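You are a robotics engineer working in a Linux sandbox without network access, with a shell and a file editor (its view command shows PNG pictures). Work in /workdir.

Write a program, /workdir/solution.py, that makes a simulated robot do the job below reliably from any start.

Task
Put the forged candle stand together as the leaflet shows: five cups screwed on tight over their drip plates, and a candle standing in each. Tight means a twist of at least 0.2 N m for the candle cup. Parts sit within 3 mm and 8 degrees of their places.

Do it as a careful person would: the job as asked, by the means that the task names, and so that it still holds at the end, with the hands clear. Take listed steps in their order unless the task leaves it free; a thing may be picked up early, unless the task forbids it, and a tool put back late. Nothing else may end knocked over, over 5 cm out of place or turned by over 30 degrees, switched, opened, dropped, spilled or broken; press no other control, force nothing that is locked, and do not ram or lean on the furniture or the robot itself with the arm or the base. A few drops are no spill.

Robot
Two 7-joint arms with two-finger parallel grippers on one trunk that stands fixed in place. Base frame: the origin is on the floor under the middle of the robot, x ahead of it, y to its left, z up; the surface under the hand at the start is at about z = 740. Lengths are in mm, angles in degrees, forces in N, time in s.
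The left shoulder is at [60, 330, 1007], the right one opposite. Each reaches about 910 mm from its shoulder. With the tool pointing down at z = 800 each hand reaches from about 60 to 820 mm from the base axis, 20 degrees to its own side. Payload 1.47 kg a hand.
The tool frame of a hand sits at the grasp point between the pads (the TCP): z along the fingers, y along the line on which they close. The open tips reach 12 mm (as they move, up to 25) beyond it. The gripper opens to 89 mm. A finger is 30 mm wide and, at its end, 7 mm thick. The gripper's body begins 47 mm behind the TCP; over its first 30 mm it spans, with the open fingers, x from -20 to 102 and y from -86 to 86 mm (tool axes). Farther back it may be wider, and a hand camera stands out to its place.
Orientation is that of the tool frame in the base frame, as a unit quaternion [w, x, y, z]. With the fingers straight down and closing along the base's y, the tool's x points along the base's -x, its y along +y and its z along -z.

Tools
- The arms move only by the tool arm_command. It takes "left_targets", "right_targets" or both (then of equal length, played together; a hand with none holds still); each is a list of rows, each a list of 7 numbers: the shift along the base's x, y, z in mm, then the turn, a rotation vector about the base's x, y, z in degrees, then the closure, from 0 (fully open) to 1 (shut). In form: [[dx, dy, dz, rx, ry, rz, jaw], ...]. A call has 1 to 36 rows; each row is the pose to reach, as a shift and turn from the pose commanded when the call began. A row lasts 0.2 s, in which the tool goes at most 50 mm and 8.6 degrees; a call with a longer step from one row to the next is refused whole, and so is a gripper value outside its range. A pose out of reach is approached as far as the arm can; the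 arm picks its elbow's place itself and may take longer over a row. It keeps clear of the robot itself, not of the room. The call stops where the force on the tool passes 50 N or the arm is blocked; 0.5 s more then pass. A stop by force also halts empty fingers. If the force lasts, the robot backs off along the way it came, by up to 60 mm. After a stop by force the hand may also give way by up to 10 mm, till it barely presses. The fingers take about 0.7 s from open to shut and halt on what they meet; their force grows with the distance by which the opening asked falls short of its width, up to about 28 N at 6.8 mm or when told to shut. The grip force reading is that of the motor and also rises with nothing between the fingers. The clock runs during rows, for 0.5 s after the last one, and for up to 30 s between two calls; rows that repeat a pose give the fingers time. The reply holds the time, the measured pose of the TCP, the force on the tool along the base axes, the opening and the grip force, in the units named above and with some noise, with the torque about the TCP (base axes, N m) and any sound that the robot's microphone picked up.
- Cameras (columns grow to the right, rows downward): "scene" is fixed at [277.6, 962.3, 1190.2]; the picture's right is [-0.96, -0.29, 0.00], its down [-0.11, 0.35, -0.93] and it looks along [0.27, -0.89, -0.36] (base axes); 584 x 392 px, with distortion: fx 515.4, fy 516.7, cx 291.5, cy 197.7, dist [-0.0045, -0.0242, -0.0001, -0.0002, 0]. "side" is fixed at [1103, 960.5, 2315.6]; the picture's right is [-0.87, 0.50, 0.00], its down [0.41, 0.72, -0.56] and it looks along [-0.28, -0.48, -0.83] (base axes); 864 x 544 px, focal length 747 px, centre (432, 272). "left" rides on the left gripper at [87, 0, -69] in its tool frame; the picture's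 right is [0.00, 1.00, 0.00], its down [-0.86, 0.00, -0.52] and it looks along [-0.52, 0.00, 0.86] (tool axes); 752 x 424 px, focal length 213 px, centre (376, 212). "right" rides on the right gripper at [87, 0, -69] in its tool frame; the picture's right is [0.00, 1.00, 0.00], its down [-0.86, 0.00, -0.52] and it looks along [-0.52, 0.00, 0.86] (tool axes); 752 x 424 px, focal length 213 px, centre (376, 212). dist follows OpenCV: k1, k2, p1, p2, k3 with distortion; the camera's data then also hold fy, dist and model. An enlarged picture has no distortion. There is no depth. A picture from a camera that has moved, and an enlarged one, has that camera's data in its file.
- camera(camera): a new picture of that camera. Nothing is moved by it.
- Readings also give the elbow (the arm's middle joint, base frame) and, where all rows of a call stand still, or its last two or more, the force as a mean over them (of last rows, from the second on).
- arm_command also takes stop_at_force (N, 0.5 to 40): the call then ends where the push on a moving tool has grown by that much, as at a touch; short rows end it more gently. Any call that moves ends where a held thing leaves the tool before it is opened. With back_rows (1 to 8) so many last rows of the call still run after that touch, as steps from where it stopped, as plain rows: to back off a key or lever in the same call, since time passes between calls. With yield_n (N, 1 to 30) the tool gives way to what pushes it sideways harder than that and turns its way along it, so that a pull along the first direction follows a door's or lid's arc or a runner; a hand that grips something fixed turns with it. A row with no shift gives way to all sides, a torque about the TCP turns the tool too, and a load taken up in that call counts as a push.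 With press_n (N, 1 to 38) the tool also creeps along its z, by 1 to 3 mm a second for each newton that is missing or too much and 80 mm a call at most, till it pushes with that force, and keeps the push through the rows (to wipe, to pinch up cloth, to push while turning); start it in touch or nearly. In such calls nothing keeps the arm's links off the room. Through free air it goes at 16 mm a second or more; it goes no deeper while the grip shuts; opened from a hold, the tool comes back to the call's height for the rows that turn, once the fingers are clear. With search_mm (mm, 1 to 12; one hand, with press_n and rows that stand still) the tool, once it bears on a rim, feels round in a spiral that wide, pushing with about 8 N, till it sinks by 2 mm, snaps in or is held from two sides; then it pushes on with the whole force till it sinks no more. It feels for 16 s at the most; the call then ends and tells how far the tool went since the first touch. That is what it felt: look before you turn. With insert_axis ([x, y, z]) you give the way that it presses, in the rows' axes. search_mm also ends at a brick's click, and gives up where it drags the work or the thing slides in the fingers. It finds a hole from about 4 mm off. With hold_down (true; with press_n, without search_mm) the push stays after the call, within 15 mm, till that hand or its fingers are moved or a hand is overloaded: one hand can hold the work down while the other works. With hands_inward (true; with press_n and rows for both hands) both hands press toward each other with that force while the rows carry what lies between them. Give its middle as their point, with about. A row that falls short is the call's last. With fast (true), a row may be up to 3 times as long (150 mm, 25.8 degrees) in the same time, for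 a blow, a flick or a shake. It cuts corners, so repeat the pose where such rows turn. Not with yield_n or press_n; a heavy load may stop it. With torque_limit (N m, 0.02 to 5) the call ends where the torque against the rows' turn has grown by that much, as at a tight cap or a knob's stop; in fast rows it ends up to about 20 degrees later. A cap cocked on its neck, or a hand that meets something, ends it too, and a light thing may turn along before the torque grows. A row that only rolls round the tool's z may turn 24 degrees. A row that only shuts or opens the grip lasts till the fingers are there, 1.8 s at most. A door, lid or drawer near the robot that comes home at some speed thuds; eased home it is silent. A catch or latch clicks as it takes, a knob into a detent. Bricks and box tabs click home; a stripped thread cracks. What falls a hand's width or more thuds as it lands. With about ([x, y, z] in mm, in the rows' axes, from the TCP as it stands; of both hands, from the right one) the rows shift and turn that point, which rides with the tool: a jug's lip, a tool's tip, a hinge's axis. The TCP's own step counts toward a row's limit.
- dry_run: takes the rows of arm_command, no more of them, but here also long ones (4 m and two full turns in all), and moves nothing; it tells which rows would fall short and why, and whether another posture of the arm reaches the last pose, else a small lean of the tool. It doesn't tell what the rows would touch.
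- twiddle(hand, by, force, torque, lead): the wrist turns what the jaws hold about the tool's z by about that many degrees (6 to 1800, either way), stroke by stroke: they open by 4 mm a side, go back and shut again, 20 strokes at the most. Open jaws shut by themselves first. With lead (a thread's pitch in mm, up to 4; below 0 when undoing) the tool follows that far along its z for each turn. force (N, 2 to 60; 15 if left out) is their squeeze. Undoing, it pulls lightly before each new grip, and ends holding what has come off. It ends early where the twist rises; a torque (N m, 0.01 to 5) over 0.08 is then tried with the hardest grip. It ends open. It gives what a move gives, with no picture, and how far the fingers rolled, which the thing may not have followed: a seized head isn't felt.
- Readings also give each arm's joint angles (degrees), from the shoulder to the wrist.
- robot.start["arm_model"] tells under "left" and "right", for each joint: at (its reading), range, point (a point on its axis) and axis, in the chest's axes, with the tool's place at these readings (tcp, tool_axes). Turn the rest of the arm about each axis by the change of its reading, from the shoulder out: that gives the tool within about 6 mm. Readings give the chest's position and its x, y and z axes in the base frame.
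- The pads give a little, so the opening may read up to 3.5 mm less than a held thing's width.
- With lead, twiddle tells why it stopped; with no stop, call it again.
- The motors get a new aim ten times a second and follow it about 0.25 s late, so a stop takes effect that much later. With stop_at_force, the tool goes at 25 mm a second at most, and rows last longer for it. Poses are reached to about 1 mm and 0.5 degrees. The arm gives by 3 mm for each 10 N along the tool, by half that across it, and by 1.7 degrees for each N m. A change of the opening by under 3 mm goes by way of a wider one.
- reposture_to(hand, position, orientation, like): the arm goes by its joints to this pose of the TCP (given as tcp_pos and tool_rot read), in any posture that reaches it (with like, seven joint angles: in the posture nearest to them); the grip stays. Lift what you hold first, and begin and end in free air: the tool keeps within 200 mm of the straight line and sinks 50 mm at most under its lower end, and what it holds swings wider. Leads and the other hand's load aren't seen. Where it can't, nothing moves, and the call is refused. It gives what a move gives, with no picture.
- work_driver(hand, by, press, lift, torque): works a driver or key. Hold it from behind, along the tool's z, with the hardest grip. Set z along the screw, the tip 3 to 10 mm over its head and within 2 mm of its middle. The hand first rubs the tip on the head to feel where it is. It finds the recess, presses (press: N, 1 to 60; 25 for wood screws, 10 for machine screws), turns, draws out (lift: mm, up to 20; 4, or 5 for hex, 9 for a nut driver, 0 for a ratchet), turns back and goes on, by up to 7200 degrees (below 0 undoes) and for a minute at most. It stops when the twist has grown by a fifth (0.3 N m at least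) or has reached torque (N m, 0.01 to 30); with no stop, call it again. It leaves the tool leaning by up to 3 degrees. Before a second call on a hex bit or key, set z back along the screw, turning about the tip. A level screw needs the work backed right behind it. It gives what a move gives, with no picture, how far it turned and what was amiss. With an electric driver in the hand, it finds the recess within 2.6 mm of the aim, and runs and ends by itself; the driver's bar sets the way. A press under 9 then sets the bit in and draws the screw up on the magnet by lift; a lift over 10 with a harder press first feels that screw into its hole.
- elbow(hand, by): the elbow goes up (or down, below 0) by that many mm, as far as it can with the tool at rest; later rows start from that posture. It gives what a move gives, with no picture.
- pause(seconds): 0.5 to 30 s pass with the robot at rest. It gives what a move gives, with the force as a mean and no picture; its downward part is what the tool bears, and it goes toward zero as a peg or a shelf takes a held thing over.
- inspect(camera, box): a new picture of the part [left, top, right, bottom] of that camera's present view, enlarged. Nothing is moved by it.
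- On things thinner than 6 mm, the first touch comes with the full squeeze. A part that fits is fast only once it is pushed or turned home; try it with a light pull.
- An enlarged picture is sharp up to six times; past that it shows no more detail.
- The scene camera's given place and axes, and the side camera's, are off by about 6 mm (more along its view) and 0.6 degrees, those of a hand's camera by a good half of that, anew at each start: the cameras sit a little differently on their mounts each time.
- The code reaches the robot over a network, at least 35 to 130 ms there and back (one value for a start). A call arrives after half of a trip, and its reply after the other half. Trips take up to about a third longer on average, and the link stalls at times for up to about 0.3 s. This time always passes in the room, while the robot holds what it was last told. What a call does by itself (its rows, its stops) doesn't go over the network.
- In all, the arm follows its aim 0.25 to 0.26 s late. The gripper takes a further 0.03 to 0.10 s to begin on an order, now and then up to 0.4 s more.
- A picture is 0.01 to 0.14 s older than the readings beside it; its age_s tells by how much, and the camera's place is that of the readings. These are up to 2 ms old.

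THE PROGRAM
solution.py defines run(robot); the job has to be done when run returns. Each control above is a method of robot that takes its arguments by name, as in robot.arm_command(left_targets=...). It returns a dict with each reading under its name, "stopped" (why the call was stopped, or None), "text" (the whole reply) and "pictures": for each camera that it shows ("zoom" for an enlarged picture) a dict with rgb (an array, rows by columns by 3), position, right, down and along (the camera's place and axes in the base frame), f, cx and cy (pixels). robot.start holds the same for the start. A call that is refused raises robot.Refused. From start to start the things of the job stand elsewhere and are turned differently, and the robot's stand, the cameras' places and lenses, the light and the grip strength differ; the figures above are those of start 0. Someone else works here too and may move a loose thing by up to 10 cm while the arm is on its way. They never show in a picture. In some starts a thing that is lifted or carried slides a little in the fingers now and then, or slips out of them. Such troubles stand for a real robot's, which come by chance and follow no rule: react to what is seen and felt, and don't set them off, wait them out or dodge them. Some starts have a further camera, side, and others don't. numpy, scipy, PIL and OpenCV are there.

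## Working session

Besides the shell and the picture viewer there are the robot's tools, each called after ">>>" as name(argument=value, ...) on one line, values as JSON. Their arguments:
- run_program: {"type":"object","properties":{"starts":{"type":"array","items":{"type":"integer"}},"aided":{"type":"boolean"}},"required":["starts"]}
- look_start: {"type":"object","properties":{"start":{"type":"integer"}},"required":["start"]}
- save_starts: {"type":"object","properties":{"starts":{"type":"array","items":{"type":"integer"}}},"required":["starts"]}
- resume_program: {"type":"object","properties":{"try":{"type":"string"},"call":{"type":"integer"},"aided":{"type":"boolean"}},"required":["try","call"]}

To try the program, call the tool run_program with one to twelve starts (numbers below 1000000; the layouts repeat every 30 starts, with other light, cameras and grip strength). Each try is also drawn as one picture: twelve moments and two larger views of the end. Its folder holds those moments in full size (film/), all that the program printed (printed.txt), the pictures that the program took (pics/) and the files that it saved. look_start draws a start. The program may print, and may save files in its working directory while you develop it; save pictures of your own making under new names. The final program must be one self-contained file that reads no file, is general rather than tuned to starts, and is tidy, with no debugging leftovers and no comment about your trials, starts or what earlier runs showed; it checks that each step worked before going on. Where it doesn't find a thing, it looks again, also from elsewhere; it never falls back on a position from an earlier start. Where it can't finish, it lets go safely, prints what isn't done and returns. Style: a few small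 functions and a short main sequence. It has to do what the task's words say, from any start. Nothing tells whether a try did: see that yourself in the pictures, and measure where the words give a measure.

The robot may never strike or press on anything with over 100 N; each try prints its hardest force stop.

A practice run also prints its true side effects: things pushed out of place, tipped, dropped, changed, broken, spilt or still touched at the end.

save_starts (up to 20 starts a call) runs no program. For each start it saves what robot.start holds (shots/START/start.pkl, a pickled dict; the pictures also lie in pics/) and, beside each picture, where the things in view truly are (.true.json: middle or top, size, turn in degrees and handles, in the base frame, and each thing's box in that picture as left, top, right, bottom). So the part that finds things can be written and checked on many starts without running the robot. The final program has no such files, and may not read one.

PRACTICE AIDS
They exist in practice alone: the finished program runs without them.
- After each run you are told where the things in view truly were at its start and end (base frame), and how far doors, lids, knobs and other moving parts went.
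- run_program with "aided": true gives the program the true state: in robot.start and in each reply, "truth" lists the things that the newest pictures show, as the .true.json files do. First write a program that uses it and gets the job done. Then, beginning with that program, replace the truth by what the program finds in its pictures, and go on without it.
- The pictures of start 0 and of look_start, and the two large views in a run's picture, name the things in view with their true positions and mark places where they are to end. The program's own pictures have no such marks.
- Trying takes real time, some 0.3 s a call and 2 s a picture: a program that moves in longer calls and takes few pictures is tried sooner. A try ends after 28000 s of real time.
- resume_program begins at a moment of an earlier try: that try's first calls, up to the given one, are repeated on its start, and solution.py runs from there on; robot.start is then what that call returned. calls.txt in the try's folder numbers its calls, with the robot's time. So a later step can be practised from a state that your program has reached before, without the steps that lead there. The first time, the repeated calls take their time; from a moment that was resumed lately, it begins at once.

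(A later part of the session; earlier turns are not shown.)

```bash
cd /workdir; cat > /tmp/a.py <<'E'
import json,glob,pickle,os
import numpy as np, cv2
for s in range(40):
    d=pickle.load(open(f'shots/{s}/start.pkl','rb'))
    th={}
    for f in sorted(glob.glob(f'shots/{s}/pics/*.true.json')):
        for t in json.load(open(f))['things']:
            th[(t['name'],tuple(t['centre']))]=t
    print('START',s,list(d['pictures']),d['left_tcp_pos'],d['right_tcp_pos'], d['pictures']['scene']['position'], d['pictures']['scene']['rgb'].shape)
    if s<12 or s>=30 and s<32:
      for k,t in sorted(th.items()):
        print('   ',t['name'],t['centre'],t['size'],t['yaw'],t['tilt'],t['foot_top_z'])
E
python3 /tmp/a.py
```

```text
START 0 ['scene', 'right', 'left', 'side'] [431.9, 166.1, 1017.8] [420.2, -194.1, 1049.4] [ 277.6  962.3 1190.2] (392, 584, 3)
    brass collar [511.0, 71.0, 753.0] [33.0, 33.0, 26.0] -136.0 0 [740.0, 766.0]
    bright spindle [688.0, 252.0, 763.0] [24.0, 24.0, 46.0] 15.0 0 [740.0, 786.0]
    candle [521.0, 377.0, 791.0] [21.0, 21.0, 92.0] -88.0 0 [745.0, 837.0]
    candle [523.0, 321.0, 791.0] [21.0, 21.0, 92.0] -88.0 0 [745.0, 837.0]
    candle [525.0, 265.0, 791.0] [21.0, 21.0, 92.0] -88.0 0 [745.0, 837.0]
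    candle [527.0, 209.0, 791.0] [21.0, 21.0, 92.0] -88.0 0 [745.0, 837.0]
    candle [529.0, 153.0, 791.0] [21.0, 21.0, 92.0] -88.0 0 [745.0, 837.0]
    candle stand foot [687.0, 2.0, 840.0] [160.0, 160.0, 201.0] -68.0 0 [740.0, 940.0]
    drip plate [585.0, -196.0, 760.0] [50.0, 50.0, 8.0] -60.0 0 [756.0, 764.0]
    drip plate [631.0, -274.0, 760.0] [50.0, 50.0, 8.0] -60.0 0 [756.0, 764.0]
    drip plate [676.0, -351.0, 760.0] [50.0, 50.0, 8.0] -60.0 0 [756.0, 764.0]
    drip plate [677.0, -195.0, 760.0] [50.0, 50.0, 8.0] -60.0 0 [756.0, 764.0]
    drip plate [722.0, -272.0, 760.0] [50.0, 50.0, 8.0] -60.0 0 [756.0, 764.0]
    long scrolled arm [771.0, 278.0, 768.0] [274.0, 30.0, 56.0] -87.0 0 [740.0, 796.0]
    short scrolled arm [679.0, 440.0, 765.0] [200.0, 30.0, 50.0] 91.0 0 [740.0, 790.0]
    twisted sleeve [898.0, 204.0, 771.0] [30.0, 30.0, 62.0] 28.0 0 [740.0, 802.0]
START 1 ['scene', 'right', 'left', 'side'] [374.2, 115.7, 1070.4] [421.3, -191.6, 1043.4] [ 150.5  764.8 1124.9] (392, 584, 3)
    brass collar [604.0, 325.0, 753.0] [33.0, 33.0, 26.0] 87.0 0 [740.0, 766.0]
    bright spindle [639.0, 199.0, 763.0] [24.0, 24.0, 46.0] 106.0 0 [740.0, 786.0]
    candle [402.0, 385.0, 791.0] [21.0, 21.0, 92.0] -65.0 0 [745.0, 837.0]
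    candle [426.0, 335.0, 791.0] [21.0, 21.0, 92.0] -65.0 0 [745.0, 837.0]
    candle [450.0, 284.0, 791.0] [21.0, 21.0, 92.0] -65.0 0 [745.0, 837.0]
    candle [473.0, 233.0, 791.0] [21.0, 21.0, 92.0] -65.0 0 [745.0, 837.0]
    candle [497.0, 182.0, 791.0] [21.0, 21.0, 92.0] -65.0 0 [745.0, 837.0]
    candle stand foot [791.0, 110.0, 840.0] [160.0, 160.0, 201.0] -178.0 0 [740.0, 940.0]
    drip plate [694.0, -369.0, 760.0] [50.0, 50.0, 8.0] -92.0 0 [756.0, 764.0]
    drip plate [697.0, -279.0, 760.0] [50.0, 50.0, 8.0] -92.0 0 [756.0, 764.0]
    drip plate [700.0, -189.0, 760.0] [50.0, 50.0, 8.0] -92.0 0 [756.0, 764.0]
    drip plate [776.0, -326.0, 760.0] [50.0, 50.0, 8.0] -92.0 0 [756.0, 764.0]
    drip plate [778.0, -236.0, 760.0] [50.0, 50.0, 8.0] -92.0 0 [756.0, 764.0]
    long scrolled arm [937.0, 344.0, 768.0] [274.0, 30.0, 56.0] -43.0 0 [740.0, 796.0]
    short scrolled arm [740.0, 350.0, 765.0] [200.0, 30.0, 50.0] -91.0 0 [740.0, 790.0]
    twisted sleeve [498.0, 43.0, 771.0] [30.0, 30.0, 62.0] -47.0 0 [740.0, 802.0]
START 2 ['scene', 'right', 'left', 'side'] [433.0, 163.0, 1032.6] [438.4, -149.3, 1013.2] [ 348.3  961.7 1257.3] (392, 584, 3)
    brass collar [611.0, 312.0, 753.0] [33.0, 33.0, 26.0] -21.0 0 [740.0, 766.0]
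    bright spindle [487.0, 239.0, 763.0] [24.0, 24.0, 46.0] -80.0 0 [740.0, 786.0]
    candle [497.0, 575.0, 791.0] [21.0, 21.0, 92.0] -83.0 0 [745.0, 837.0]
    candle [504.0, 520.0, 791.0] [21.0, 21.0, 92.0] -83.0 0 [745.0, 837.0]
    candle [510.0, 464.0, 791.0] [21.0, 21.0, 92.0] -83.0 0 [745.0, 837.0]
    candle [517.0, 408.0, 791.0] [21.0, 21.0, 92.0] -83.0 0 [745.0, 837.0]
    candle [523.0, 353.0, 791.0] [21.0, 21.0, 92.0] -83.0 0 [745.0, 837.0]
    candle stand foot [652.0, 157.0, 840.0] [160.0, 160.0, 201.0] 94.0 0 [740.0, 940.0]
    drip plate [664.0, -203.0, 760.0] [50.0, 50.0, 8.0] -108.0 0 [756.0, 764.0]
    drip plate [692.0, -118.0, 760.0] [50.0, 50.0, 8.0] -108.0 0 [756.0, 764.0]
    drip plate [721.0, -32.0, 760.0] [50.0, 50.0, 8.0] -108.0 0 [756.0, 764.0]
    drip plate [754.0, -185.0, 760.0] [50.0, 50.0, 8.0] -108.0 0 [756.0, 764.0]
    drip plate [783.0, -100.0, 760.0] [50.0, 50.0, 8.0] -108.0 0 [756.0, 764.0]
    long scrolled arm [902.0, 215.0, 768.0] [274.0, 30.0, 56.0] -152.0 0 [740.0, 796.0]
    short scrolled arm [687.0, 453.0, 765.0] [200.0, 30.0, 50.0] -92.0 0 [740.0, 790.0]
    twisted sleeve [674.0, 590.0, 771.0] [30.0, 30.0, 62.0] -167.0 0 [740.0, 802.0]
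START 3 ['scene', 'right', 'left', 'side'] [365.8, 139.8, 1082.6] [411.5, -211.5, 1023.4] [  65.   911.7 1142.9] (392, 584, 3)
    brass collar [537.0, 508.0, 753.0] [33.0, 33.0, 26.0] -111.0 0 [740.0, 766.0]
    bright spindle [700.0, 306.0, 763.0] [24.0, 24.0, 46.0] -2.0 0 [740.0, 786.0]
    candle [398.0, 447.0, 791.0] [21.0, 21.0, 92.0] -83.0 0 [745.0, 837.0]
    candle [405.0, 391.0, 791.0] [21.0, 21.0, 92.0] -83.0 0 [745.0, 837.0]
    candle [412.0, 336.0, 791.0] [21.0, 21.0, 92.0] -83.0 0 [745.0, 837.0]
    candle [419.0, 280.0, 791.0] [21.0, 21.0, 92.0] -83.0 0 [745.0, 837.0]
    candle [426.0, 224.0, 791.0] [21.0, 21.0, 92.0] -83.0 0 [745.0, 837.0]
    candle stand foot [687.0, 111.0, 840.0] [160.0, 160.0, 201.0] 35.0 0 [740.0, 940.0]
    drip plate [643.0, -221.0, 760.0] [50.0, 50.0, 8.0] -108.0 0 [756.0, 764.0]
    drip plate [671.0, -136.0, 760.0] [50.0, 50.0, 8.0] -108.0 0 [756.0, 764.0]
    drip plate [700.0, -51.0, 760.0] [50.0, 50.0, 8.0] -108.0 0 [756.0, 764.0]
    drip plate [733.0, -204.0, 760.0] [50.0, 50.0, 8.0] -108.0 0 [756.0, 764.0]
    drip plate [762.0, -119.0, 760.0] [50.0, 50.0, 8.0] -108.0 0 [756.0, 764.0]
    long scrolled arm [886.0, 373.0, 768.0] [274.0, 30.0, 56.0] -17.0 0 [740.0, 796.0]
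    short scrolled arm [899.0, 193.0, 765.0] [200.0, 30.0, 50.0] -62.0 0 [740.0, 790.0]
    twisted sleeve [599.0, 603.0, 771.0] [30.0, 30.0, 62.0] 129.0 0 [740.0, 802.0]
START 4 ['scene', 'right', 'left', 'side'] [419.8, 195.0, 1075.9] [441.6, -138.4, 1035.9] [ 302.8 -853.3 1069.5] (392, 584, 3)
    brass collar [395.0, 363.0, 753.0] [33.0, 33.0, 26.0] -76.0 0 [740.0, 766.0]
    bright spindle [821.0, 253.0, 763.0] [24.0, 24.0, 46.0] -65.0 0 [740.0, 786.0]
    candle [541.0, 283.0, 791.0] [21.0, 21.0, 92.0] -91.0 0 [745.0, 837.0]
    candle [542.0, 339.0, 791.0] [21.0, 21.0, 92.0] -91.0 0 [745.0, 837.0]
    candle [543.0, 395.0, 791.0] [21.0, 21.0, 92.0] -91.0 0 [745.0, 837.0]
    candle [544.0, 451.0, 791.0] [21.0, 21.0, 92.0] -91.0 0 [745.0, 837.0]
    candle [545.0, 507.0, 791.0] [21.0, 21.0, 92.0] -91.0 0 [745.0, 837.0]
    candle stand foot [653.0, 112.0, 840.0] [160.0, 160.0, 201.0] -164.0 0 [740.0, 940.0]
    drip plate [655.0, -257.0, 760.0] [50.0, 50.0, 8.0] -100.0 0 [756.0, 764.0]
    drip plate [671.0, -169.0, 760.0] [50.0, 50.0, 8.0] -100.0 0 [756.0, 764.0]
    drip plate [687.0, -80.0, 760.0] [50.0, 50.0, 8.0] -100.0 0 [756.0, 764.0]
    drip plate [741.0, -228.0, 760.0] [50.0, 50.0, 8.0] -100.0 0 [756.0, 764.0]
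    drip plate [758.0, -139.0, 760.0] [50.0, 50.0, 8.0] -100.0 0 [756.0, 764.0]
    long scrolled arm [765.0, 380.0, 768.0] [274.0, 30.0, 56.0] -89.0 0 [740.0, 796.0]
    short scrolled arm [706.0, 438.0, 765.0] [200.0, 30.0, 50.0] -89.0 0 [740.0, 790.0]
    twisted sleeve [646.0, 412.0, 771.0] [30.0, 30.0, 62.0] 76.0 0 [740.0, 802.0]
START 5 ['scene', 'right', 'left', 'side'] [383.7, 78.2, 1084.2] [494.0, -335.7, 1012.1] [ 203.8  913.4 1271.7] (392, 584, 3)
    brass collar [459.0, 340.0, 753.0] [33.0, 33.0, 26.0] -77.0 0 [740.0, 766.0]
    bright spindle [687.0, 403.0, 763.0] [24.0, 24.0, 46.0] -71.0 0 [740.0, 786.0]
    candle [525.0, 208.0, 791.0] [21.0, 21.0, 92.0] -90.0 0 [745.0, 837.0]
    candle [525.0, 264.0, 791.0] [21.0, 21.0, 92.0] -90.0 0 [745.0, 837.0]
    candle [525.0, 320.0, 791.0] [21.0, 21.0, 92.0] -90.0 0 [745.0, 837.0]
    candle [525.0, 376.0, 791.0] [21.0, 21.0, 92.0] -90.0 0 [745.0, 837.0]
    candle [525.0, 432.0, 791.0] [21.0, 21.0, 92.0] -90.0 0 [745.0, 837.0]
    candle stand foot [676.0, 1.0, 840.0] [160.0, 160.0, 201.0] 144.0 0 [740.0, 940.0]
    drip plate [690.0, -188.0, 760.0] [50.0, 50.0, 8.0] -82.0 0 [756.0, 764.0]
    drip plate [703.0, -277.0, 760.0] [50.0, 50.0, 8.0] -82.0 0 [756.0, 764.0]
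    drip plate [715.0, -366.0, 760.0] [50.0, 50.0, 8.0] -82.0 0 [756.0, 764.0]
    drip plate [775.0, -221.0, 760.0] [50.0, 50.0, 8.0] -82.0 0 [756.0, 764.0]
    drip plate [788.0, -310.0, 760.0] [50.0, 50.0, 8.0] -82.0 0 [756.0, 764.0]
    long scrolled arm [866.0, 119.0, 768.0] [274.0, 30.0, 56.0] 97.0 0 [740.0, 796.0]
    short scrolled arm [676.0, 259.0, 765.0] [200.0, 30.0, 50.0] 58.0 0 [740.0, 790.0]
    twisted sleeve [503.0, -44.0, 771.0] [30.0, 30.0, 62.0] -177.0 0 [740.0, 802.0]
START 6 ['scene', 'right', 'left', 'side'] [407.3, 219.5, 1050.1] [361.3, -151.3, 1083.4] [  200.  -1048.3  1436.2] (392, 584, 3)
    brass collar [584.0, 85.0, 753.0] [33.0, 33.0, 26.0] -42.0 0 [740.0, 766.0]
    bright spindle [445.0, 348.0, 763.0] [24.0, 24.0, 46.0] -76.0 0 [740.0, 786.0]
    candle [513.0, 444.0, 791.0] [21.0, 21.0, 92.0] -85.0 0 [745.0, 837.0]
    candle [518.0, 388.0, 791.0] [21.0, 21.0, 92.0] -85.0 0 [745.0, 837.0]
    candle [523.0, 332.0, 791.0] [21.0, 21.0, 92.0] -85.0 0 [745.0, 837.0]
    candle [528.0, 276.0, 791.0] [21.0, 21.0, 92.0] -85.0 0 [745.0, 837.0]
    candle [533.0, 220.0, 791.0] [21.0, 21.0, 92.0] -85.0 0 [745.0, 837.0]
    candle stand foot [754.0, 64.0, 840.0] [160.0, 160.0, 201.0] -180.0 0 [740.0, 940.0]
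    drip plate [627.0, -71.0, 760.0] [50.0, 50.0, 8.0] -86.0 0 [756.0, 764.0]
    drip plate [634.0, -161.0, 760.0] [50.0, 50.0, 8.0] -86.0 0 [756.0, 764.0]
    drip plate [641.0, -251.0, 760.0] [50.0, 50.0, 8.0] -86.0 0 [756.0, 764.0]
    drip plate [710.0, -110.0, 760.0] [50.0, 50.0, 8.0] -86.0 0 [756.0, 764.0]
    drip plate [717.0, -200.0, 760.0] [50.0, 50.0, 8.0] -86.0 0 [756.0, 764.0]
    long scrolled arm [822.0, 335.0, 768.0] [274.0, 30.0, 56.0] 180.0 0 [740.0, 796.0]
    short scrolled arm [647.0, 490.0, 765.0] [200.0, 30.0, 50.0] 89.0 0 [740.0, 790.0]
    twisted sleeve [768.0, 248.0, 771.0] [30.0, 30.0, 62.0] -9.0 0 [740.0, 802.0]
START 7 ['scene', 'right', 'left', 'side'] [429.0, 173.5, 1030.5] [386.0, -255.3, 1095.4] [ 295.2 -851.2 1318.1] (392, 584, 3)
    brass collar [610.0, 189.0, 753.0] [33.0, 33.0, 26.0] -153.0 0 [740.0, 766.0]
    bright spindle [593.0, 504.0, 763.0] [24.0, 24.0, 46.0] 27.0 0 [740.0, 786.0]
    candle [396.0, 357.0, 791.0] [21.0, 21.0, 92.0] -79.0 0 [745.0, 837.0]
    candle [407.0, 302.0, 791.0] [21.0, 21.0, 92.0] -79.0 0 [745.0, 837.0]
    candle [418.0, 247.0, 791.0] [21.0, 21.0, 92.0] -79.0 0 [745.0, 837.0]
    candle [429.0, 192.0, 791.0] [21.0, 21.0, 92.0] -79.0 0 [745.0, 837.0]
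    candle [440.0, 137.0, 791.0] [21.0, 21.0, 92.0] -79.0 0 [745.0, 837.0]
    candle stand foot [586.0, 27.0, 840.0] [160.0, 160.0, 201.0] 167.0 0 [740.0, 940.0]
    drip plate [548.0, -146.0, 760.0] [50.0, 50.0, 8.0] -89.0 0 [756.0, 764.0]
    drip plate [550.0, -236.0, 760.0] [50.0, 50.0, 8.0] -89.0 0 [756.0, 764.0]
    drip plate [552.0, -326.0, 760.0] [50.0, 50.0, 8.0] -89.0 0 [756.0, 764.0]
    drip plate [629.0, -189.0, 760.0] [50.0, 50.0, 8.0] -89.0 0 [756.0, 764.0]
    drip plate [631.0, -279.0, 760.0] [50.0, 50.0, 8.0] -89.0 0 [756.0, 764.0]
    long scrolled arm [826.0, 263.0, 768.0] [274.0, 30.0, 56.0] 91.0 0 [740.0, 796.0]
    short scrolled arm [659.0, 374.0, 765.0] [200.0, 30.0, 50.0] 119.0 0 [740.0, 790.0]
    twisted sleeve [744.0, 49.0, 771.0] [30.0, 30.0, 62.0] 78.0 0 [740.0, 802.0]
START 8 ['scene', 'right', 'left', 'side'] [442.3, 135.7, 1001.8] [420.6, -254.3, 1090.7] [  51.1 -891.5 1260.1] (392, 584, 3)
    brass collar [512.0, 80.0, 753.0] [33.0, 33.0, 26.0] 0.0 0 [740.0, 766.0]
    bright spindle [647.0, 226.0, 763.0] [24.0, 24.0, 46.0] -143.0 0 [740.0, 786.0]
    candle [441.0, 408.0, 791.0] [21.0, 21.0, 92.0] -70.0 0 [745.0, 837.0]
    candle [460.0, 356.0, 791.0] [21.0, 21.0, 92.0] -70.0 0 [745.0, 837.0]
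    candle [479.0, 303.0, 791.0] [21.0, 21.0, 92.0] -70.0 0 [745.0, 837.0]
    candle [498.0, 250.0, 791.0] [21.0, 21.0, 92.0] -70.0 0 [745.0, 837.0]
    candle [517.0, 198.0, 791.0] [21.0, 21.0, 92.0] -70.0 0 [745.0, 837.0]
    candle stand foot [704.0, -42.0, 840.0] [160.0, 160.0, 201.0] 18.0 0 [740.0, 940.0]
    drip plate [654.0, -218.0, 760.0] [50.0, 50.0, 8.0] -74.0 0 [756.0, 764.0]
    drip plate [679.0, -305.0, 760.0] [50.0, 50.0, 8.0] -74.0 0 [756.0, 764.0]
    drip plate [705.0, -391.0, 760.0] [50.0, 50.0, 8.0] -74.0 0 [756.0, 764.0]
    drip plate [743.0, -239.0, 760.0] [50.0, 50.0, 8.0] -74.0 0 [756.0, 764.0]
    drip plate [769.0, -325.0, 760.0] [50.0, 50.0, 8.0] -74.0 0 [756.0, 764.0]
    long scrolled arm [698.0, 418.0, 768.0] [274.0, 30.0, 56.0] -97.0 0 [740.0, 796.0]
    short scrolled arm [814.0, 180.0, 765.0] [200.0, 30.0, 50.0] -76.0 0 [740.0, 790.0]
    twisted sleeve [536.0, -39.0, 771.0] [30.0, 30.0, 62.0] 177.0 0 [740.0, 802.0]
START 9 ['scene', 'right', 'left', 'side'] [443.8, 131.1, 987.5] [484.2, -360.2, 1004.0] [  -9.4 -849.  1100.2] (392, 584, 3)
    brass collar [522.0, -73.0, 753.0] [33.0, 33.0, 26.0] -134.0 0 [740.0, 766.0]
    bright spindle [664.0, 331.0, 763.0] [24.0, 24.0, 46.0] -179.0 0 [740.0, 786.0]
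    candle [410.0, 329.0, 791.0] [21.0, 21.0, 92.0] -81.0 0 [745.0, 837.0]
    candle [419.0, 273.0, 791.0] [21.0, 21.0, 92.0] -81.0 0 [745.0, 837.0]
    candle [427.0, 218.0, 791.0] [21.0, 21.0, 92.0] -81.0 0 [745.0, 837.0]
    candle [436.0, 163.0, 791.0] [21.0, 21.0, 92.0] -81.0 0 [745.0, 837.0]
    candle [444.0, 107.0, 791.0] [21.0, 21.0, 92.0] -81.0 0 [745.0, 837.0]
    candle stand foot [737.0, -33.0, 840.0] [160.0, 160.0, 201.0] -91.0 0 [740.0, 940.0]
    drip plate [568.0, -208.0, 760.0] [50.0, 50.0, 8.0] -79.0 0 [756.0, 764.0]
    drip plate [585.0, -296.0, 760.0] [50.0, 50.0, 8.0] -79.0 0 [756.0, 764.0]
    drip plate [601.0, -384.0, 760.0] [50.0, 50.0, 8.0] -79.0 0 [756.0, 764.0]
    drip plate [655.0, -237.0, 760.0] [50.0, 50.0, 8.0] -79.0 0 [756.0, 764.0]
    drip plate [672.0, -325.0, 760.0] [50.0, 50.0, 8.0] -79.0 0 [756.0, 764.0]
    long scrolled arm [814.0, 260.0, 768.0] [274.0, 30.0, 56.0] 115.0 0 [740.0, 796.0]
    short scrolled arm [563.0, 339.0, 765.0] [200.0, 30.0, 50.0] -110.0 0 [740.0, 790.0]
    twisted sleeve [703.0, 152.0, 771.0] [30.0, 30.0, 62.0] -115.0 0 [740.0, 802.0]
START 10 ['scene', 'right', 'left', 'side'] [420.3, 193.8, 1030.9] [438.7, -147.5, 988.0] [ 123.8 1031.3 1193.5] (392, 584, 3)
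    brass collar [670.0, 36.0, 753.0] [33.0, 33.0, 26.0] 147.0 0 [740.0, 766.0]
    bright spindle [587.0, 465.0, 763.0] [24.0, 24.0, 46.0] -96.0 0 [740.0, 786.0]
    candle [473.0, 319.0, 791.0] [21.0, 21.0, 92.0] -104.0 0 [745.0, 837.0]
    candle [486.0, 373.0, 791.0] [21.0, 21.0, 92.0] -104.0 0 [745.0, 837.0]
    candle [500.0, 428.0, 791.0] [21.0, 21.0, 92.0] -104.0 0 [745.0, 837.0]
    candle [513.0, 482.0, 791.0] [21.0, 21.0, 92.0] -104.0 0 [745.0, 837.0]
    candle [526.0, 536.0, 791.0] [21.0, 21.0, 92.0] -104.0 0 [745.0, 837.0]
    candle stand foot [440.0, 169.0, 840.0] [160.0, 160.0, 201.0] 9.0 0 [740.0, 940.0]
    drip plate [661.0, -67.0, 760.0] [50.0, 50.0, 8.0] -70.0 0 [756.0, 764.0]
    drip plate [692.0, -152.0, 760.0] [50.0, 50.0, 8.0] -70.0 0 [756.0, 764.0]
    drip plate [723.0, -236.0, 760.0] [50.0, 50.0, 8.0] -70.0 0 [756.0, 764.0]
    drip plate [751.0, -81.0, 760.0] [50.0, 50.0, 8.0] -70.0 0 [756.0, 764.0]
    drip plate [783.0, -166.0, 760.0] [50.0, 50.0, 8.0] -70.0 0 [756.0, 764.0]
    long scrolled arm [773.0, 442.0, 768.0] [274.0, 30.0, 56.0] -94.0 0 [740.0, 796.0]
    short scrolled arm [686.0, 407.0, 765.0] [200.0, 30.0, 50.0] 77.0 0 [740.0, 790.0]
    twisted sleeve [840.0, 432.0, 771.0] [30.0, 30.0, 62.0] 34.0 0 [740.0, 802.0]
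START 11 ['scene', 'right', 'left', 'side'] [447.7, 117.3, 995.5] [405.0, -224.0, 1064.9] [  117.7 -1191.1  1276.5] (392, 584, 3)
    brass collar [477.0, 160.0, 753.0] [33.0, 33.0, 26.0] -110.0 0 [740.0, 766.0]
    bright spindle [493.0, 394.0, 763.0] [24.0, 24.0, 46.0] -15.0 0 [740.0, 786.0]
    candle [556.0, 380.0, 791.0] [21.0, 21.0, 92.0] -85.0 0 [745.0, 837.0]
    candle [561.0, 324.0, 791.0] [21.0, 21.0, 92.0] -85.0 0 [745.0, 837.0]
    candle [565.0, 269.0, 791.0] [21.0, 21.0, 92.0] -85.0 0 [745.0, 837.0]
    candle [570.0, 213.0, 791.0] [21.0, 21.0, 92.0] -85.0 0 [745.0, 837.0]
    candle [574.0, 157.0, 791.0] [21.0, 21.0, 92.0] -85.0 0 [745.0, 837.0]
    candle stand foot [454.0, -36.0, 840.0] [160.0, 160.0, 201.0] -153.0 0 [740.0, 940.0]
    drip plate [612.0, -302.0, 760.0] [50.0, 50.0, 8.0] -90.0 0 [756.0, 764.0]
    drip plate [612.0, -212.0, 760.0] [50.0, 50.0, 8.0] -90.0 0 [756.0, 764.0]
    drip plate [613.0, -392.0, 760.0] [50.0, 50.0, 8.0] -90.0 0 [756.0, 764.0]
    drip plate [692.0, -257.0, 760.0] [50.0, 50.0, 8.0] -90.0 0 [756.0, 764.0]
    drip plate [693.0, -347.0, 760.0] [50.0, 50.0, 8.0] -90.0 0 [756.0, 764.0]
    long scrolled arm [814.0, 277.0, 768.0] [274.0, 30.0, 56.0] -101.0 0 [740.0, 796.0]
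    short scrolled arm [680.0, 327.0, 765.0] [200.0, 30.0, 50.0] -106.0 0 [740.0, 790.0]
    twisted sleeve [761.0, 64.0, 771.0] [30.0, 30.0, 62.0] -23.0 0 [740.0, 802.0]
START 12 ['scene', 'right', 'left', 'side'] [428.3, 175.6, 1078.3] [441.5, -139.4, 1009.5] [ 174.5  811.6 1256.7] (392, 584, 3)
START 13 ['scene', 'right', 'left', 'side'] [476.2, 242.4, 989.2] [439.7, -145.5, 1067.2] [   71.3 -1072.4  1279.8] (392, 584, 3)
START 14 ['scene', 'right', 'left', 'side'] [377.5, 103.6, 1076.0] [335.4, -620.4, 1085.2] [  81.9  843.6 1196. ] (392, 584, 3)
START 15 ['scene', 'right', 'left', 'side'] [452.8, 95.2, 1036.0] [576.3, -264.1, 995.1] [ -10.9  840.5 1260.3] (392, 584, 3)
START 16 ['scene', 'right', 'left', 'side'] [370.8, 125.9, 1092.3] [437.5, -150.6, 1012.6] [ 127.3  916.3 1296.6] (392, 584, 3)
START 17 ['scene', 'right', 'left', 'side'] [381.4, 89.0, 1081.3] [414.7, -205.9, 1059.2] [  12.2 1079.5 1178.4] (392, 584, 3)
START 18 ['scene', 'right', 'left', 'side'] [458.1, 302.6, 1000.8] [452.4, -97.8, 1002.8] [  40.1  947.1 1159.4] (392, 584, 3)
START 19 ['scene', 'right', 'left', 'side'] [449.3, 110.8, 1026.4] [392.5, -244.9, 1069.1] [  68.   767.6 1283.7] (392, 584, 3)
START 20 ['scene', 'right', 'left', 'side'] [413.5, 207.9, 1037.2] [425.5, -182.0, 1031.6] [ 103.  -668.9 1211.7] (392, 584, 3)
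START 21 ['scene', 'right', 'left', 'side'] [434.5, 159.4, 1068.5] [491.1, -259.0, 990.5] [ 210.5 1006.  1207. ] (392, 584, 3)
START 22 ['scene', 'right', 'left', 'side'] [572.6, 236.6, 996.5] [417.3, -200.0, 1021.4] [ 329.9  933.3 1283.8] (392, 584, 3)
START 23 ['scene', 'right', 'left', 'side'] [387.0, 60.3, 1055.8] [425.3, -322.7, 1014.7] [  504.2 -1027.   1169. ] (392, 584, 3)
START 24 ['scene', 'right', 'left', 'side'] [388.0, 51.9, 1095.3] [419.6, -284.4, 1095.5] [   45.3 -1287.   1177.5] (392, 584, 3)
START 25 ['scene', 'right', 'left', 'side'] [375.7, 110.1, 1068.8] [413.6, -207.6, 1070.8] [ 335.5  798.5 1233.4] (392, 584, 3)
START 26 ['scene', 'right', 'left', 'side'] [435.1, 158.0, 1041.3] [444.6, -213.9, 1068.3] [ 329.3  924.6 1178.7] (392, 584, 3)
START 27 ['scene', 'right', 'left', 'side'] [379.7, 95.5, 1089.2] [390.4, -248.3, 1070.4] [ 375.9  933.5 1275. ] (392, 584, 3)
START 28 ['scene', 'right', 'left', 'side'] [386.6, 61.7, 1078.0] [386.7, -254.0, 1084.2] [ 133.6  837.3 1314.8] (392, 584, 3)
START 29 ['scene', 'right', 'left', 'side'] [382.7, 83.0, 1086.6] [422.8, -188.6, 1034.1] [ 278.   944.4 1069.9] (392, 584, 3)
START 30 ['scene', 'right', 'left', 'side'] [444.5, 128.3, 1055.7] [427.1, -178.1, 1060.1] [  219.3 -1183.7  1371. ] (392, 584, 3)
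    brass collar [511.0, 71.0, 753.0] [33.0, 33.0, 26.0] -136.0 0 [740.0, 766.0]
    bright spindle [688.0, 252.0, 763.0] [24.0, 24.0, 46.0] 15.0 0 [740.0, 786.0]
    candle [521.0, 377.0, 791.0] [21.0, 21.0, 92.0] -88.0 0 [745.0, 837.0]
    candle [523.0, 321.0, 791.0] [21.0, 21.0, 92.0] -88.0 0 [745.0, 837.0]
    candle [525.0, 265.0, 791.0] [21.0, 21.0, 92.0] -88.0 0 [745.0, 837.0]
    candle [527.0, 209.0, 791.0] [21.0, 21.0, 92.0] -88.0 0 [745.0, 837.0]
    candle [529.0, 153.0, 791.0] [21.0, 21.0, 92.0] -88.0 0 [745.0, 837.0]
    candle stand foot [687.0, 2.0, 840.0] [160.0, 160.0, 201.0] -68.0 0 [740.0, 940.0]
    drip plate [585.0, -196.0, 760.0] [50.0, 50.0, 8.0] -60.0 0 [756.0, 764.0]
    drip plate [631.0, -274.0, 760.0] [50.0, 50.0, 8.0] -60.0 0 [756.0, 764.0]
    drip plate [676.0, -351.0, 760.0] [50.0, 50.0, 8.0] -60.0 0 [756.0, 764.0]
    drip plate [677.0, -195.0, 760.0] [50.0, 50.0, 8.0] -60.0 0 [756.0, 764.0]
    drip plate [722.0, -272.0, 760.0] [50.0, 50.0, 8.0] -60.0 0 [756.0, 764.0]
    long scrolled arm [771.0, 278.0, 768.0] [274.0, 30.0, 56.0] -87.0 0 [740.0, 796.0]
    short scrolled arm [679.0, 440.0, 765.0] [200.0, 30.0, 50.0] 91.0 0 [740.0, 790.0]
    twisted sleeve [898.0, 204.0, 771.0] [30.0, 30.0, 62.0] 28.0 0 [740.0, 802.0]
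START 31 ['scene', 'right', 'left', 'side'] [441.3, 139.7, 1033.2] [427.5, -177.9, 1062.0] [  11.3  653.  1091.4] (392, 584, 3)
    brass collar [604.0, 325.0, 753.0] [33.0, 33.0, 26.0] 87.0 0 [740.0, 766.0]
    bright spindle [639.0, 199.0, 763.0] [24.0, 24.0, 46.0] 106.0 0 [740.0, 786.0]
    candle [402.0, 385.0, 791.0] [21.0, 21.0, 92.0] -65.0 0 [745.0, 837.0]
    candle [426.0, 335.0, 791.0] [21.0, 21.0, 92.0] -65.0 0 [745.0, 837.0]
    candle [450.0, 284.0, 791.0] [21.0, 21.0, 92.0] -65.0 0 [745.0, 837.0]
    candle [473.0, 233.0, 791.0] [21.0, 21.0, 92.0] -65.0 0 [745.0, 837.0]
    candle [497.0, 182.0, 791.0] [21.0, 21.0, 92.0] -65.0 0 [745.0, 837.0]
    candle stand foot [791.0, 110.0, 840.0] [160.0, 160.0, 201.0] -178.0 0 [740.0, 940.0]
    drip plate [694.0, -369.0, 760.0] [50.0, 50.0, 8.0] -92.0 0 [756.0, 764.0]
    drip plate [697.0, -279.0, 760.0] [50.0, 50.0, 8.0] -92.0 0 [756.0, 764.0]
    drip plate [700.0, -189.0, 760.0] [50.0, 50.0, 8.0] -92.0 0 [756.0, 764.0]
    drip plate [776.0, -326.0, 760.0] [50.0, 50.0, 8.0] -92.0 0 [756.0, 764.0]
    drip plate [778.0, -236.0, 760.0] [50.0, 50.0, 8.0] -92.0 0 [756.0, 764.0]
    long scrolled arm [937.0, 344.0, 768.0] [274.0, 30.0, 56.0] -43.0 0 [740.0, 796.0]
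    short scrolled arm [740.0, 350.0, 765.0] [200.0, 30.0, 50.0] -91.0 0 [740.0, 790.0]
    twisted sleeve [498.0, 43.0, 771.0] [30.0, 30.0, 62.0] -47.0 0 [740.0, 802.0]
START 32 ['scene', 'right', 'left', 'side'] [405.3, 223.3, 1026.5] [445.2, -213.0, 992.8] [ 145.   857.8 1228. ] (392, 584, 3)
START 33 ['scene', 'right', 'left', 'side'] [402.9, 227.7, 1049.4] [372.3, -121.2, 1094.6] [ 345.8 -693.2 1243.6] (392, 584, 3)
START 34 ['scene', 'right', 'left', 'side'] [436.7, 153.7, 1001.2] [436.1, -155.1, 1034.2] [  52.2  892.3 1109.4] (392, 584, 3)
START 35 ['scene', 'right', 'left', 'side'] [382.1, 85.7, 1074.1] [440.1, -319.9, 1033.2] [-111.9 1092.4 1472. ] (392, 584, 3)
START 36 ['scene', 'right', 'left', 'side'] [433.0, 163.1, 1065.3] [577.8, -231.3, 986.6] [ 124.5  846.6 1290.1] (392, 584, 3)
START 37 ['scene', 'right', 'left', 'side'] [431.4, 167.6, 1019.7] [394.1, -242.9, 1095.6] [ 281.5 -892.  1191.7] (392, 584, 3)
START 38 ['scene', 'right', 'left', 'side'] [451.2, 102.7, 1040.5] [437.2, -273.3, 1003.5] [  63.8 -926.3 1163. ] (392, 584, 3)
START 39 ['scene', 'right', 'left', 'side'] [492.4, 101.9, 1032.2] [472.5, -329.6, 1004.0] [   46.3 -1186.4  1426.5] (392, 584, 3)
```

```bash
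cd /workdir; cat > /tmp/m.py <<'E'
import pickle,cv2,numpy as np
for name,rng in (('a',range(0,12)),('b',range(12,24)),('c',range(24,30))):
    ims=[]
    for s in rng:
        d=pickle.load(open(f'shots/{s}/start.pkl','rb'))
        im=cv2.resize(d['pictures']['side']['rgb'][:,:,::-1],(640,403),interpolation=cv2.INTER_AREA)
        cv2.putText(im,str(s),(5,25),0,0.9,(0,255,255),2)
        ims.append(im)
    rows=[np.hstack(ims[i:i+3]) for i in range(0,len(ims),3)]
    cv2.imwrite(f'/tmp/side_{name}.png',np.vstack(rows))
E
python3 /tmp/m.py
cat > solution.py <<'E'
import numpy as np
def run(robot):
    robot.inspect(camera='scene', box=[100,60,260,210])
    robot.inspect(camera='right', box=[265,280,465,400])
    robot.inspect(camera='scene', box=[190,115,290,240])
    robot.inspect(camera='scene', box=[70,205,200,370])
    robot.inspect(camera='scene', box=[230,150,370,290])
    rows=[[10*k*(1),0,-0*k,0,-3.5*k,0,0] for k in range(1,11)]
    r=robot.arm_command(right_targets=rows)
    print(r['text']); print(r.keys()); print(r['pictures'].keys())
    r=robot.camera(camera='right')
    print(r['text']); print(r.keys())
    r=robot.inspect(camera='right', box=[250,120,500,300])
    print(r['text']); print({k:v for k,v in r['pictures']['zoom'].items() if k!='rgb'}, r['pictures']['zoom']['rgb'].shape)
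E
```

```text
(no output)
```

>>> run_program(starts=[0], aided=true)

```text
start 0: the program ran to its end; ended at 3 s after 8 calls; force stops 0; side effects: none; picture: runs/003_start0/film.png
truly, at the start (base frame, mm): candle stand foot middle [687.0, 2.0, 840.0], turned -68.0 degrees; twisted sleeve middle [898.0, 204.0, 771.0], turned 28.0 degrees; long scrolled arm middle [771.0, 278.0, 768.0], turned -87.0 degrees; brass collar middle [511.0, 71.0, 753.0], turned -136.0 degrees; short scrolled arm middle [679.0, 440.0, 765.0], turned 91.0 degrees; bright spindle middle [688.0, 252.0, 763.0], turned 15.0 degrees; drip plate middle [585.0, -196.0, 760.0], turned -60.0 degrees; candle middle [521.0, 377.0, 791.0], turned -88.0 degrees; drip plate middle [631.0, -274.0, 760.0], turned -60.0 degrees; candle middle [523.0, 321.0, 791.0], turned -88.0 degrees; drip plate middle [676.0, -351.0, 760.0], turned -60.0 degrees; candle middle [525.0, 265.0, 791.0], turned -88.0 degrees; drip plate middle [677.0, -195.0, 760.0], turned -60.0 degrees; candle middle [527.0, 209.0, 791.0], turned -88.0 degrees; drip plate middle [722.0, -272.0, 760.0], turned -60.0 degrees; candle middle [529.0, 153.0, 791.0], turned -88.0 degrees
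truly, at the end (base frame, mm): candle stand foot middle [687.0, 2.0, 840.0], turned -68.0 degrees; twisted sleeve middle [898.0, 204.0, 771.0], turned 28.0 degrees; long scrolled arm middle [771.0, 278.0, 768.0], turned -87.0 degrees; brass collar middle [511.0, 71.0, 753.0], turned -136.0 degrees; short scrolled arm middle [679.0, 440.0, 765.0], turned 91.0 degrees; bright spindle middle [688.0, 252.0, 763.0], turned 15.0 degrees; drip plate middle [585.0, -196.0, 760.0], turned -60.0 degrees; candle middle [521.0, 377.0, 791.0], turned -88.0 degrees; drip plate middle [631.0, -274.0, 760.0], turned -60.0 degrees; candle middle [523.0, 321.0, 791.0], turned -88.0 degrees; drip plate middle [676.0, -351.0, 760.0], turned -60.0 degrees; candle middle [525.0, 265.0, 791.0], turned -88.0 degrees; drip plate middle [677.0, -195.0, 760.0], turned -60.0 degrees; candle middle [527.0, 209.0, 791.0], turned -88.0 degrees; drip plate middle [722.0, -272.0, 760.0], turned -60.0 degrees; candle middle [529.0, 153.0, 791.0], turned -88.0 degrees
clock: 3.1
left_tcp_pos: [431.9, 166.1, 1017.8]
left_tool_rot: [0.0, 0.0, 1.0, 0.0]
left_contact_force: [-0.6, 0.0, 0.6]
left_wrist_torque: [-0.01, -0.03, 0.0]
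left_grip_width: 88.7
left_finger_force: 0.0
left_joint angles: [39.4, -14.2, -14.1, 122.9, -3.6, 70.9, -153.1]
left_elbow: [52.1, 354.6, 1303.9]
right_tcp_pos: [520.5, -193.6, 1049.3]
right_tool_rot: [0.302, 0.003, 0.953, 0.001]
right_contact_force: [0.0, 0.7, 0.3]
right_wrist_torque: [0.03, 0.02, -0.05]
right_grip_width: 89.0
right_finger_force: 0.0
right_joint angles: [70.1, -30.2, -43.7, 134.8, -52.2, 44.9, -124.0]
right_elbow: [56.2, -448.7, 1277.6]
right joints allow a turn about the tool's z of: [360.0, -60.0]
chest position: [0.1, 0.2, 1007.1]
chest axes: [[1.0, 0.0, 0.0], [0.0, 1.0, -0.0001], [0.0, 0.0001, 1.0]]
dict_keys(['stopped', 'text', 'clock', 'left_tcp_pos', 'left_tool_rot', 'left_contact_force', 'left_wrist_torque', 'left_grip_width', 'left_finger_force', 'left_joint angles', 'left_elbow', 'right_tcp_pos', 'right_tool_rot', 'right_contact_force', 'right_wrist_torque', 'right_grip_width', 'right_finger_force', 'right_joint angles', 'right_elbow', "right joints allow a turn about the tool's z of", 'chest position', 'chest axes', 'truth', 'pictures'])
dict_keys([])
taken
dict_keys(['stopped', 'text', 'taken', 'truth', 'pictures'])
2.36 times; it has an f, cx and cy of its own
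{'position': array([ 410.9, -193.5, 1056. ]), 'right': array([0.0058, 1.    , 0.0039]), 'down': array([ 0.4033, -0.0059,  0.915 ]), 'along': array([ 0.915 , -0.0037, -0.4033]), 'f': 502.4, 'cx': 378.4, 'cy': 216.7, 'age_s': 0.049} (424, 752, 3)
```

View /tmp/side_a.png

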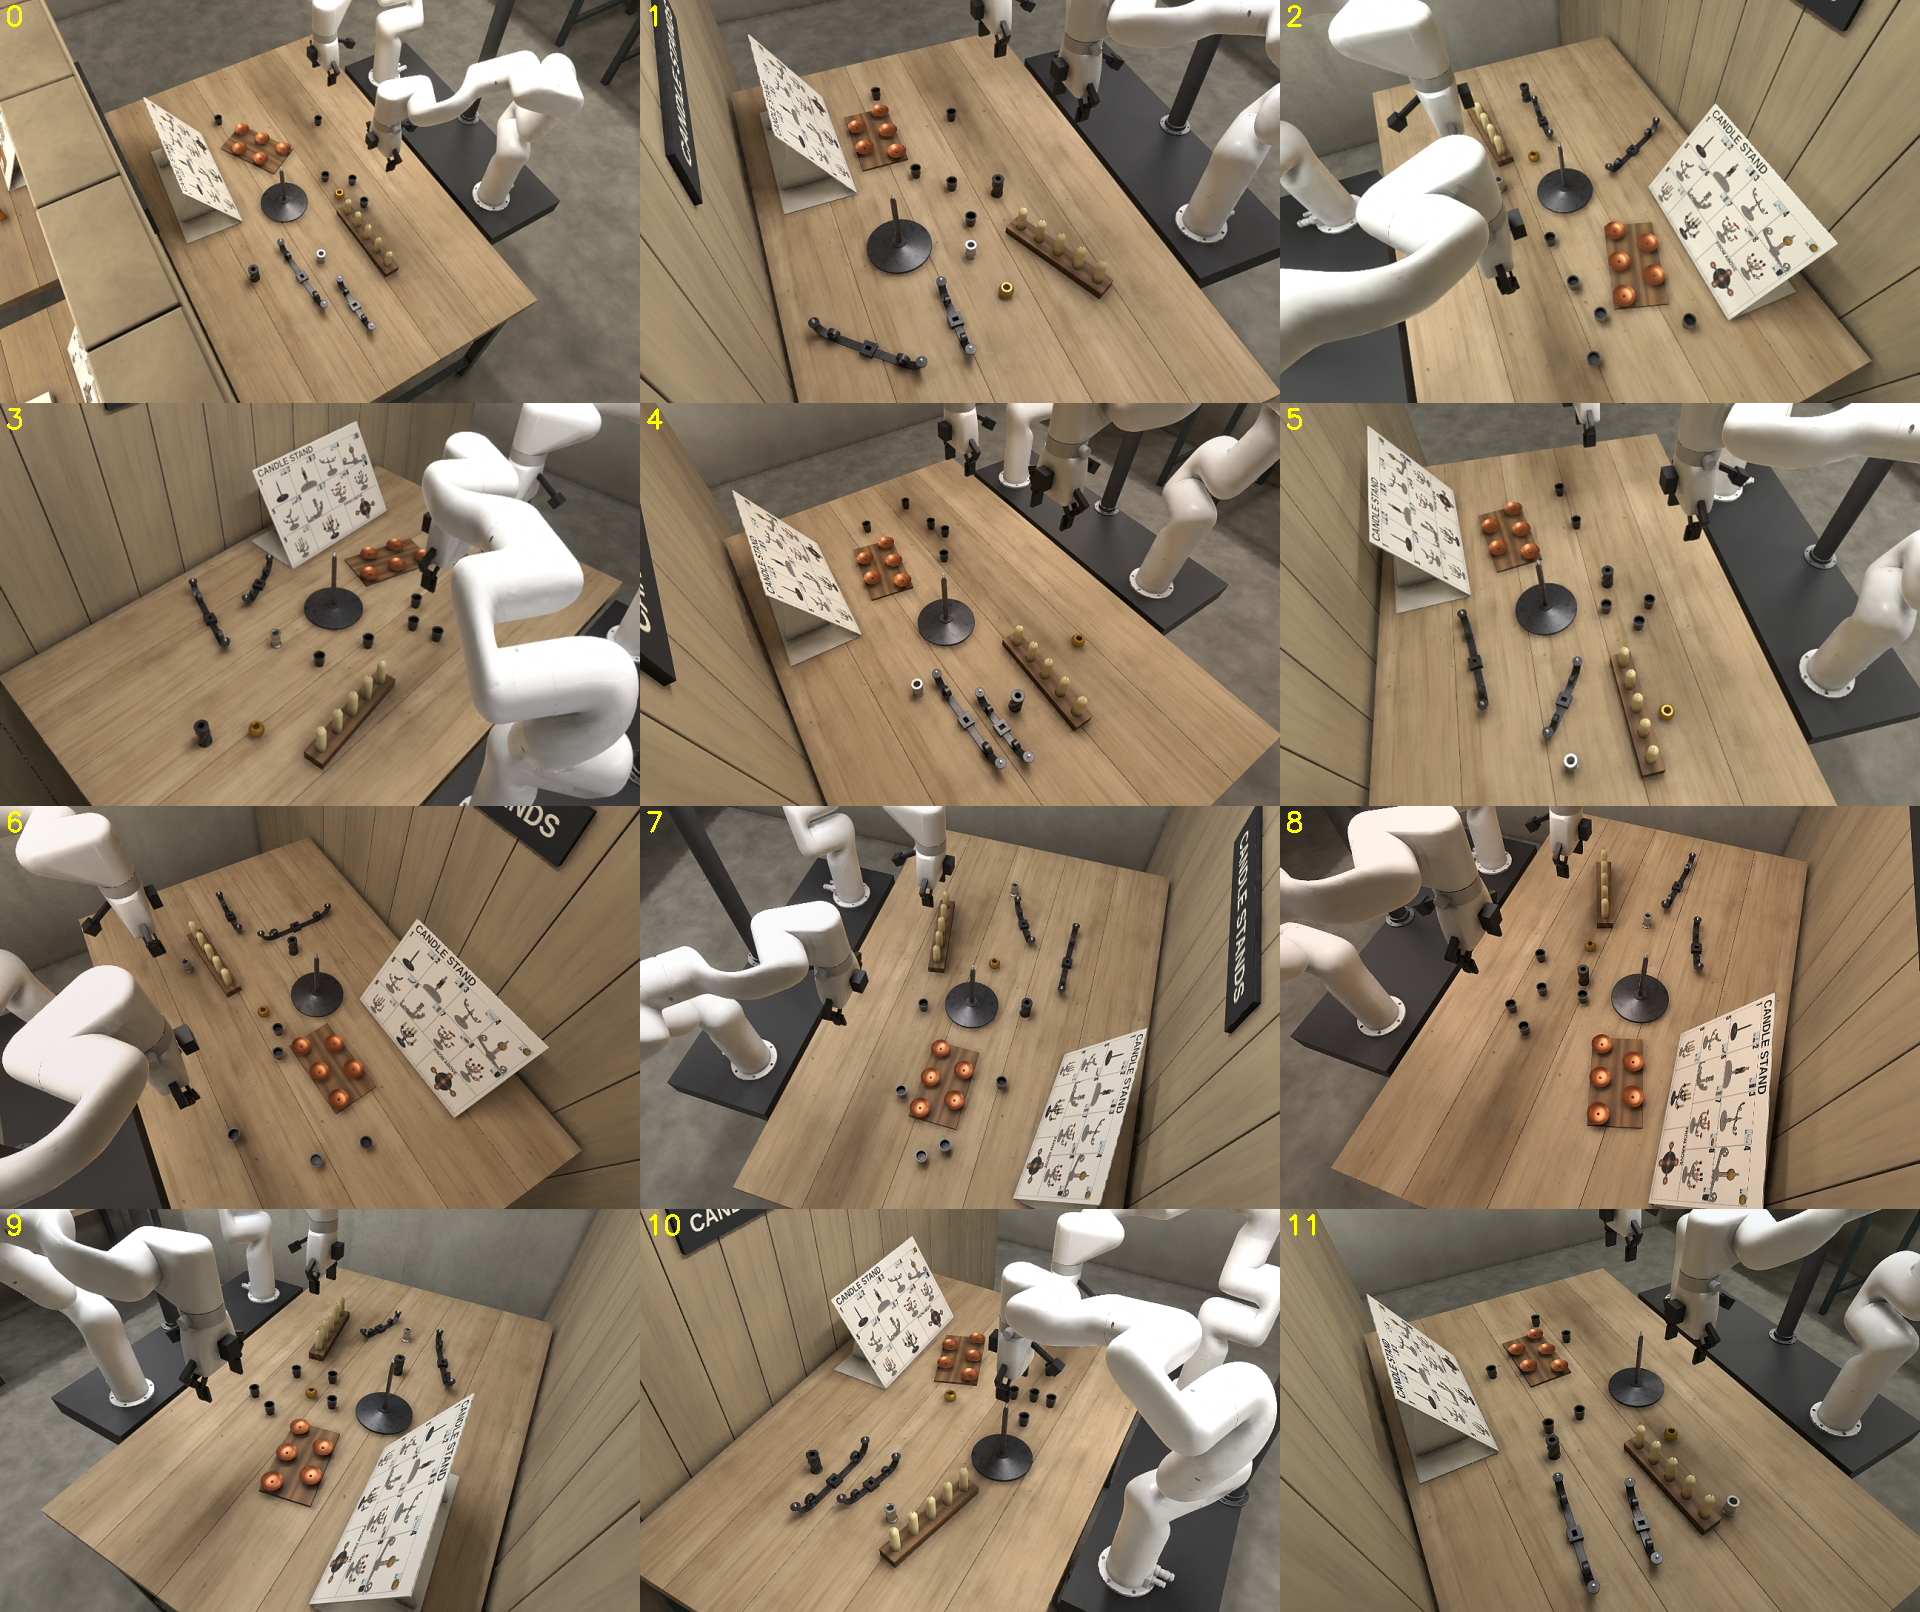

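```bash
cd /workdir; ls -R runs/003_start0; cat runs/003_start0/calls.txt; cat runs/003_start0/pics/*zoom.json
```

```text
runs/003_start0:
calls.txt
film
film.png
pics
printed.txt
solution.py

runs/003_start0/film:
00_0s.png
01_0s.png
02_0s.png
03_0s.png
04_0s.png
05_0s.png
06_3s.png
07_3s.png
08_3s.png
09_3s.png
10_3s.png
11_3s.png

runs/003_start0/pics:
000_left.json
000_left.png
000_right.json
000_right.png
000_scene.json
000_scene.png
000_side.json
000_side.png
001_zoom.json
001_zoom.png
002_zoom.json
002_zoom.png
003_zoom.json
003_zoom.png
004_zoom.json
004_zoom.png
005_zoom.json
005_zoom.png
007_right.json
007_right.png
008_zoom.json
008_zoom.png
1 0.1 s inspect
2 0.2 s inspect
3 0.3 s inspect
4 0.4 s inspect
5 0.5 s inspect
6 3.1 s arm_command
7 3.1 s camera
8 3.2 s inspect
{"position": [277.6, 962.3, 1190.2], "right": [-0.9563, -0.2925, 0.0], "down": [-0.1059, 0.3463, -0.9321], "along": [0.2726, -0.8914, -0.3621], "f": 1346.2, "cx": 583.5, "cy": 359.3, "age_s": 0.037}{"position": [334.4, -194.0, 1118.8], "right": [0.0028, 1.0, -0.0006], "down": [0.8553, -0.0021, 0.5181], "along": [0.5181, -0.0019, -0.8553], "f": 753.6, "cx": 414.9, "cy": -240.3, "age_s": 0.034}{"position": [277.6, 962.3, 1190.2], "right": [-0.9563, -0.2925, 0.0], "down": [-0.1059, 0.3463, -0.9321], "along": [0.2726, -0.8914, -0.3621], "f": 1617.7, "cx": 453.5, "cy": 258.9, "age_s": 0.04}{"position": [277.6, 962.3, 1190.2], "right": [-0.9563, -0.2925, 0.0], "down": [-0.1059, 0.3463, -0.9321], "along": [0.2726, -0.8914, -0.3621], "f": 1221.9, "cx": 663.9, "cy": -17.4, "age_s": 0.02}{"position": [277.6, 962.3, 1190.2], "right": [-0.9563, -0.2925, 0.0], "down": [-0.1059, 0.3463, -0.9321], "along": [0.2726, -0.8914, -0.3621], "f": 1444.0, "cx": 268.2, "cy": 133.3, "age_s": 0.043}{"position": [410.9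, -193.5, 1056.0], "right": [0.0058, 1.0, 0.0039], "down": [0.4033, -0.0059, 0.915], "along": [0.915, -0.0037, -0.4033], "f": 502.4, "cx": 378.4, "cy": 216.7, "age_s": 0.049}
```

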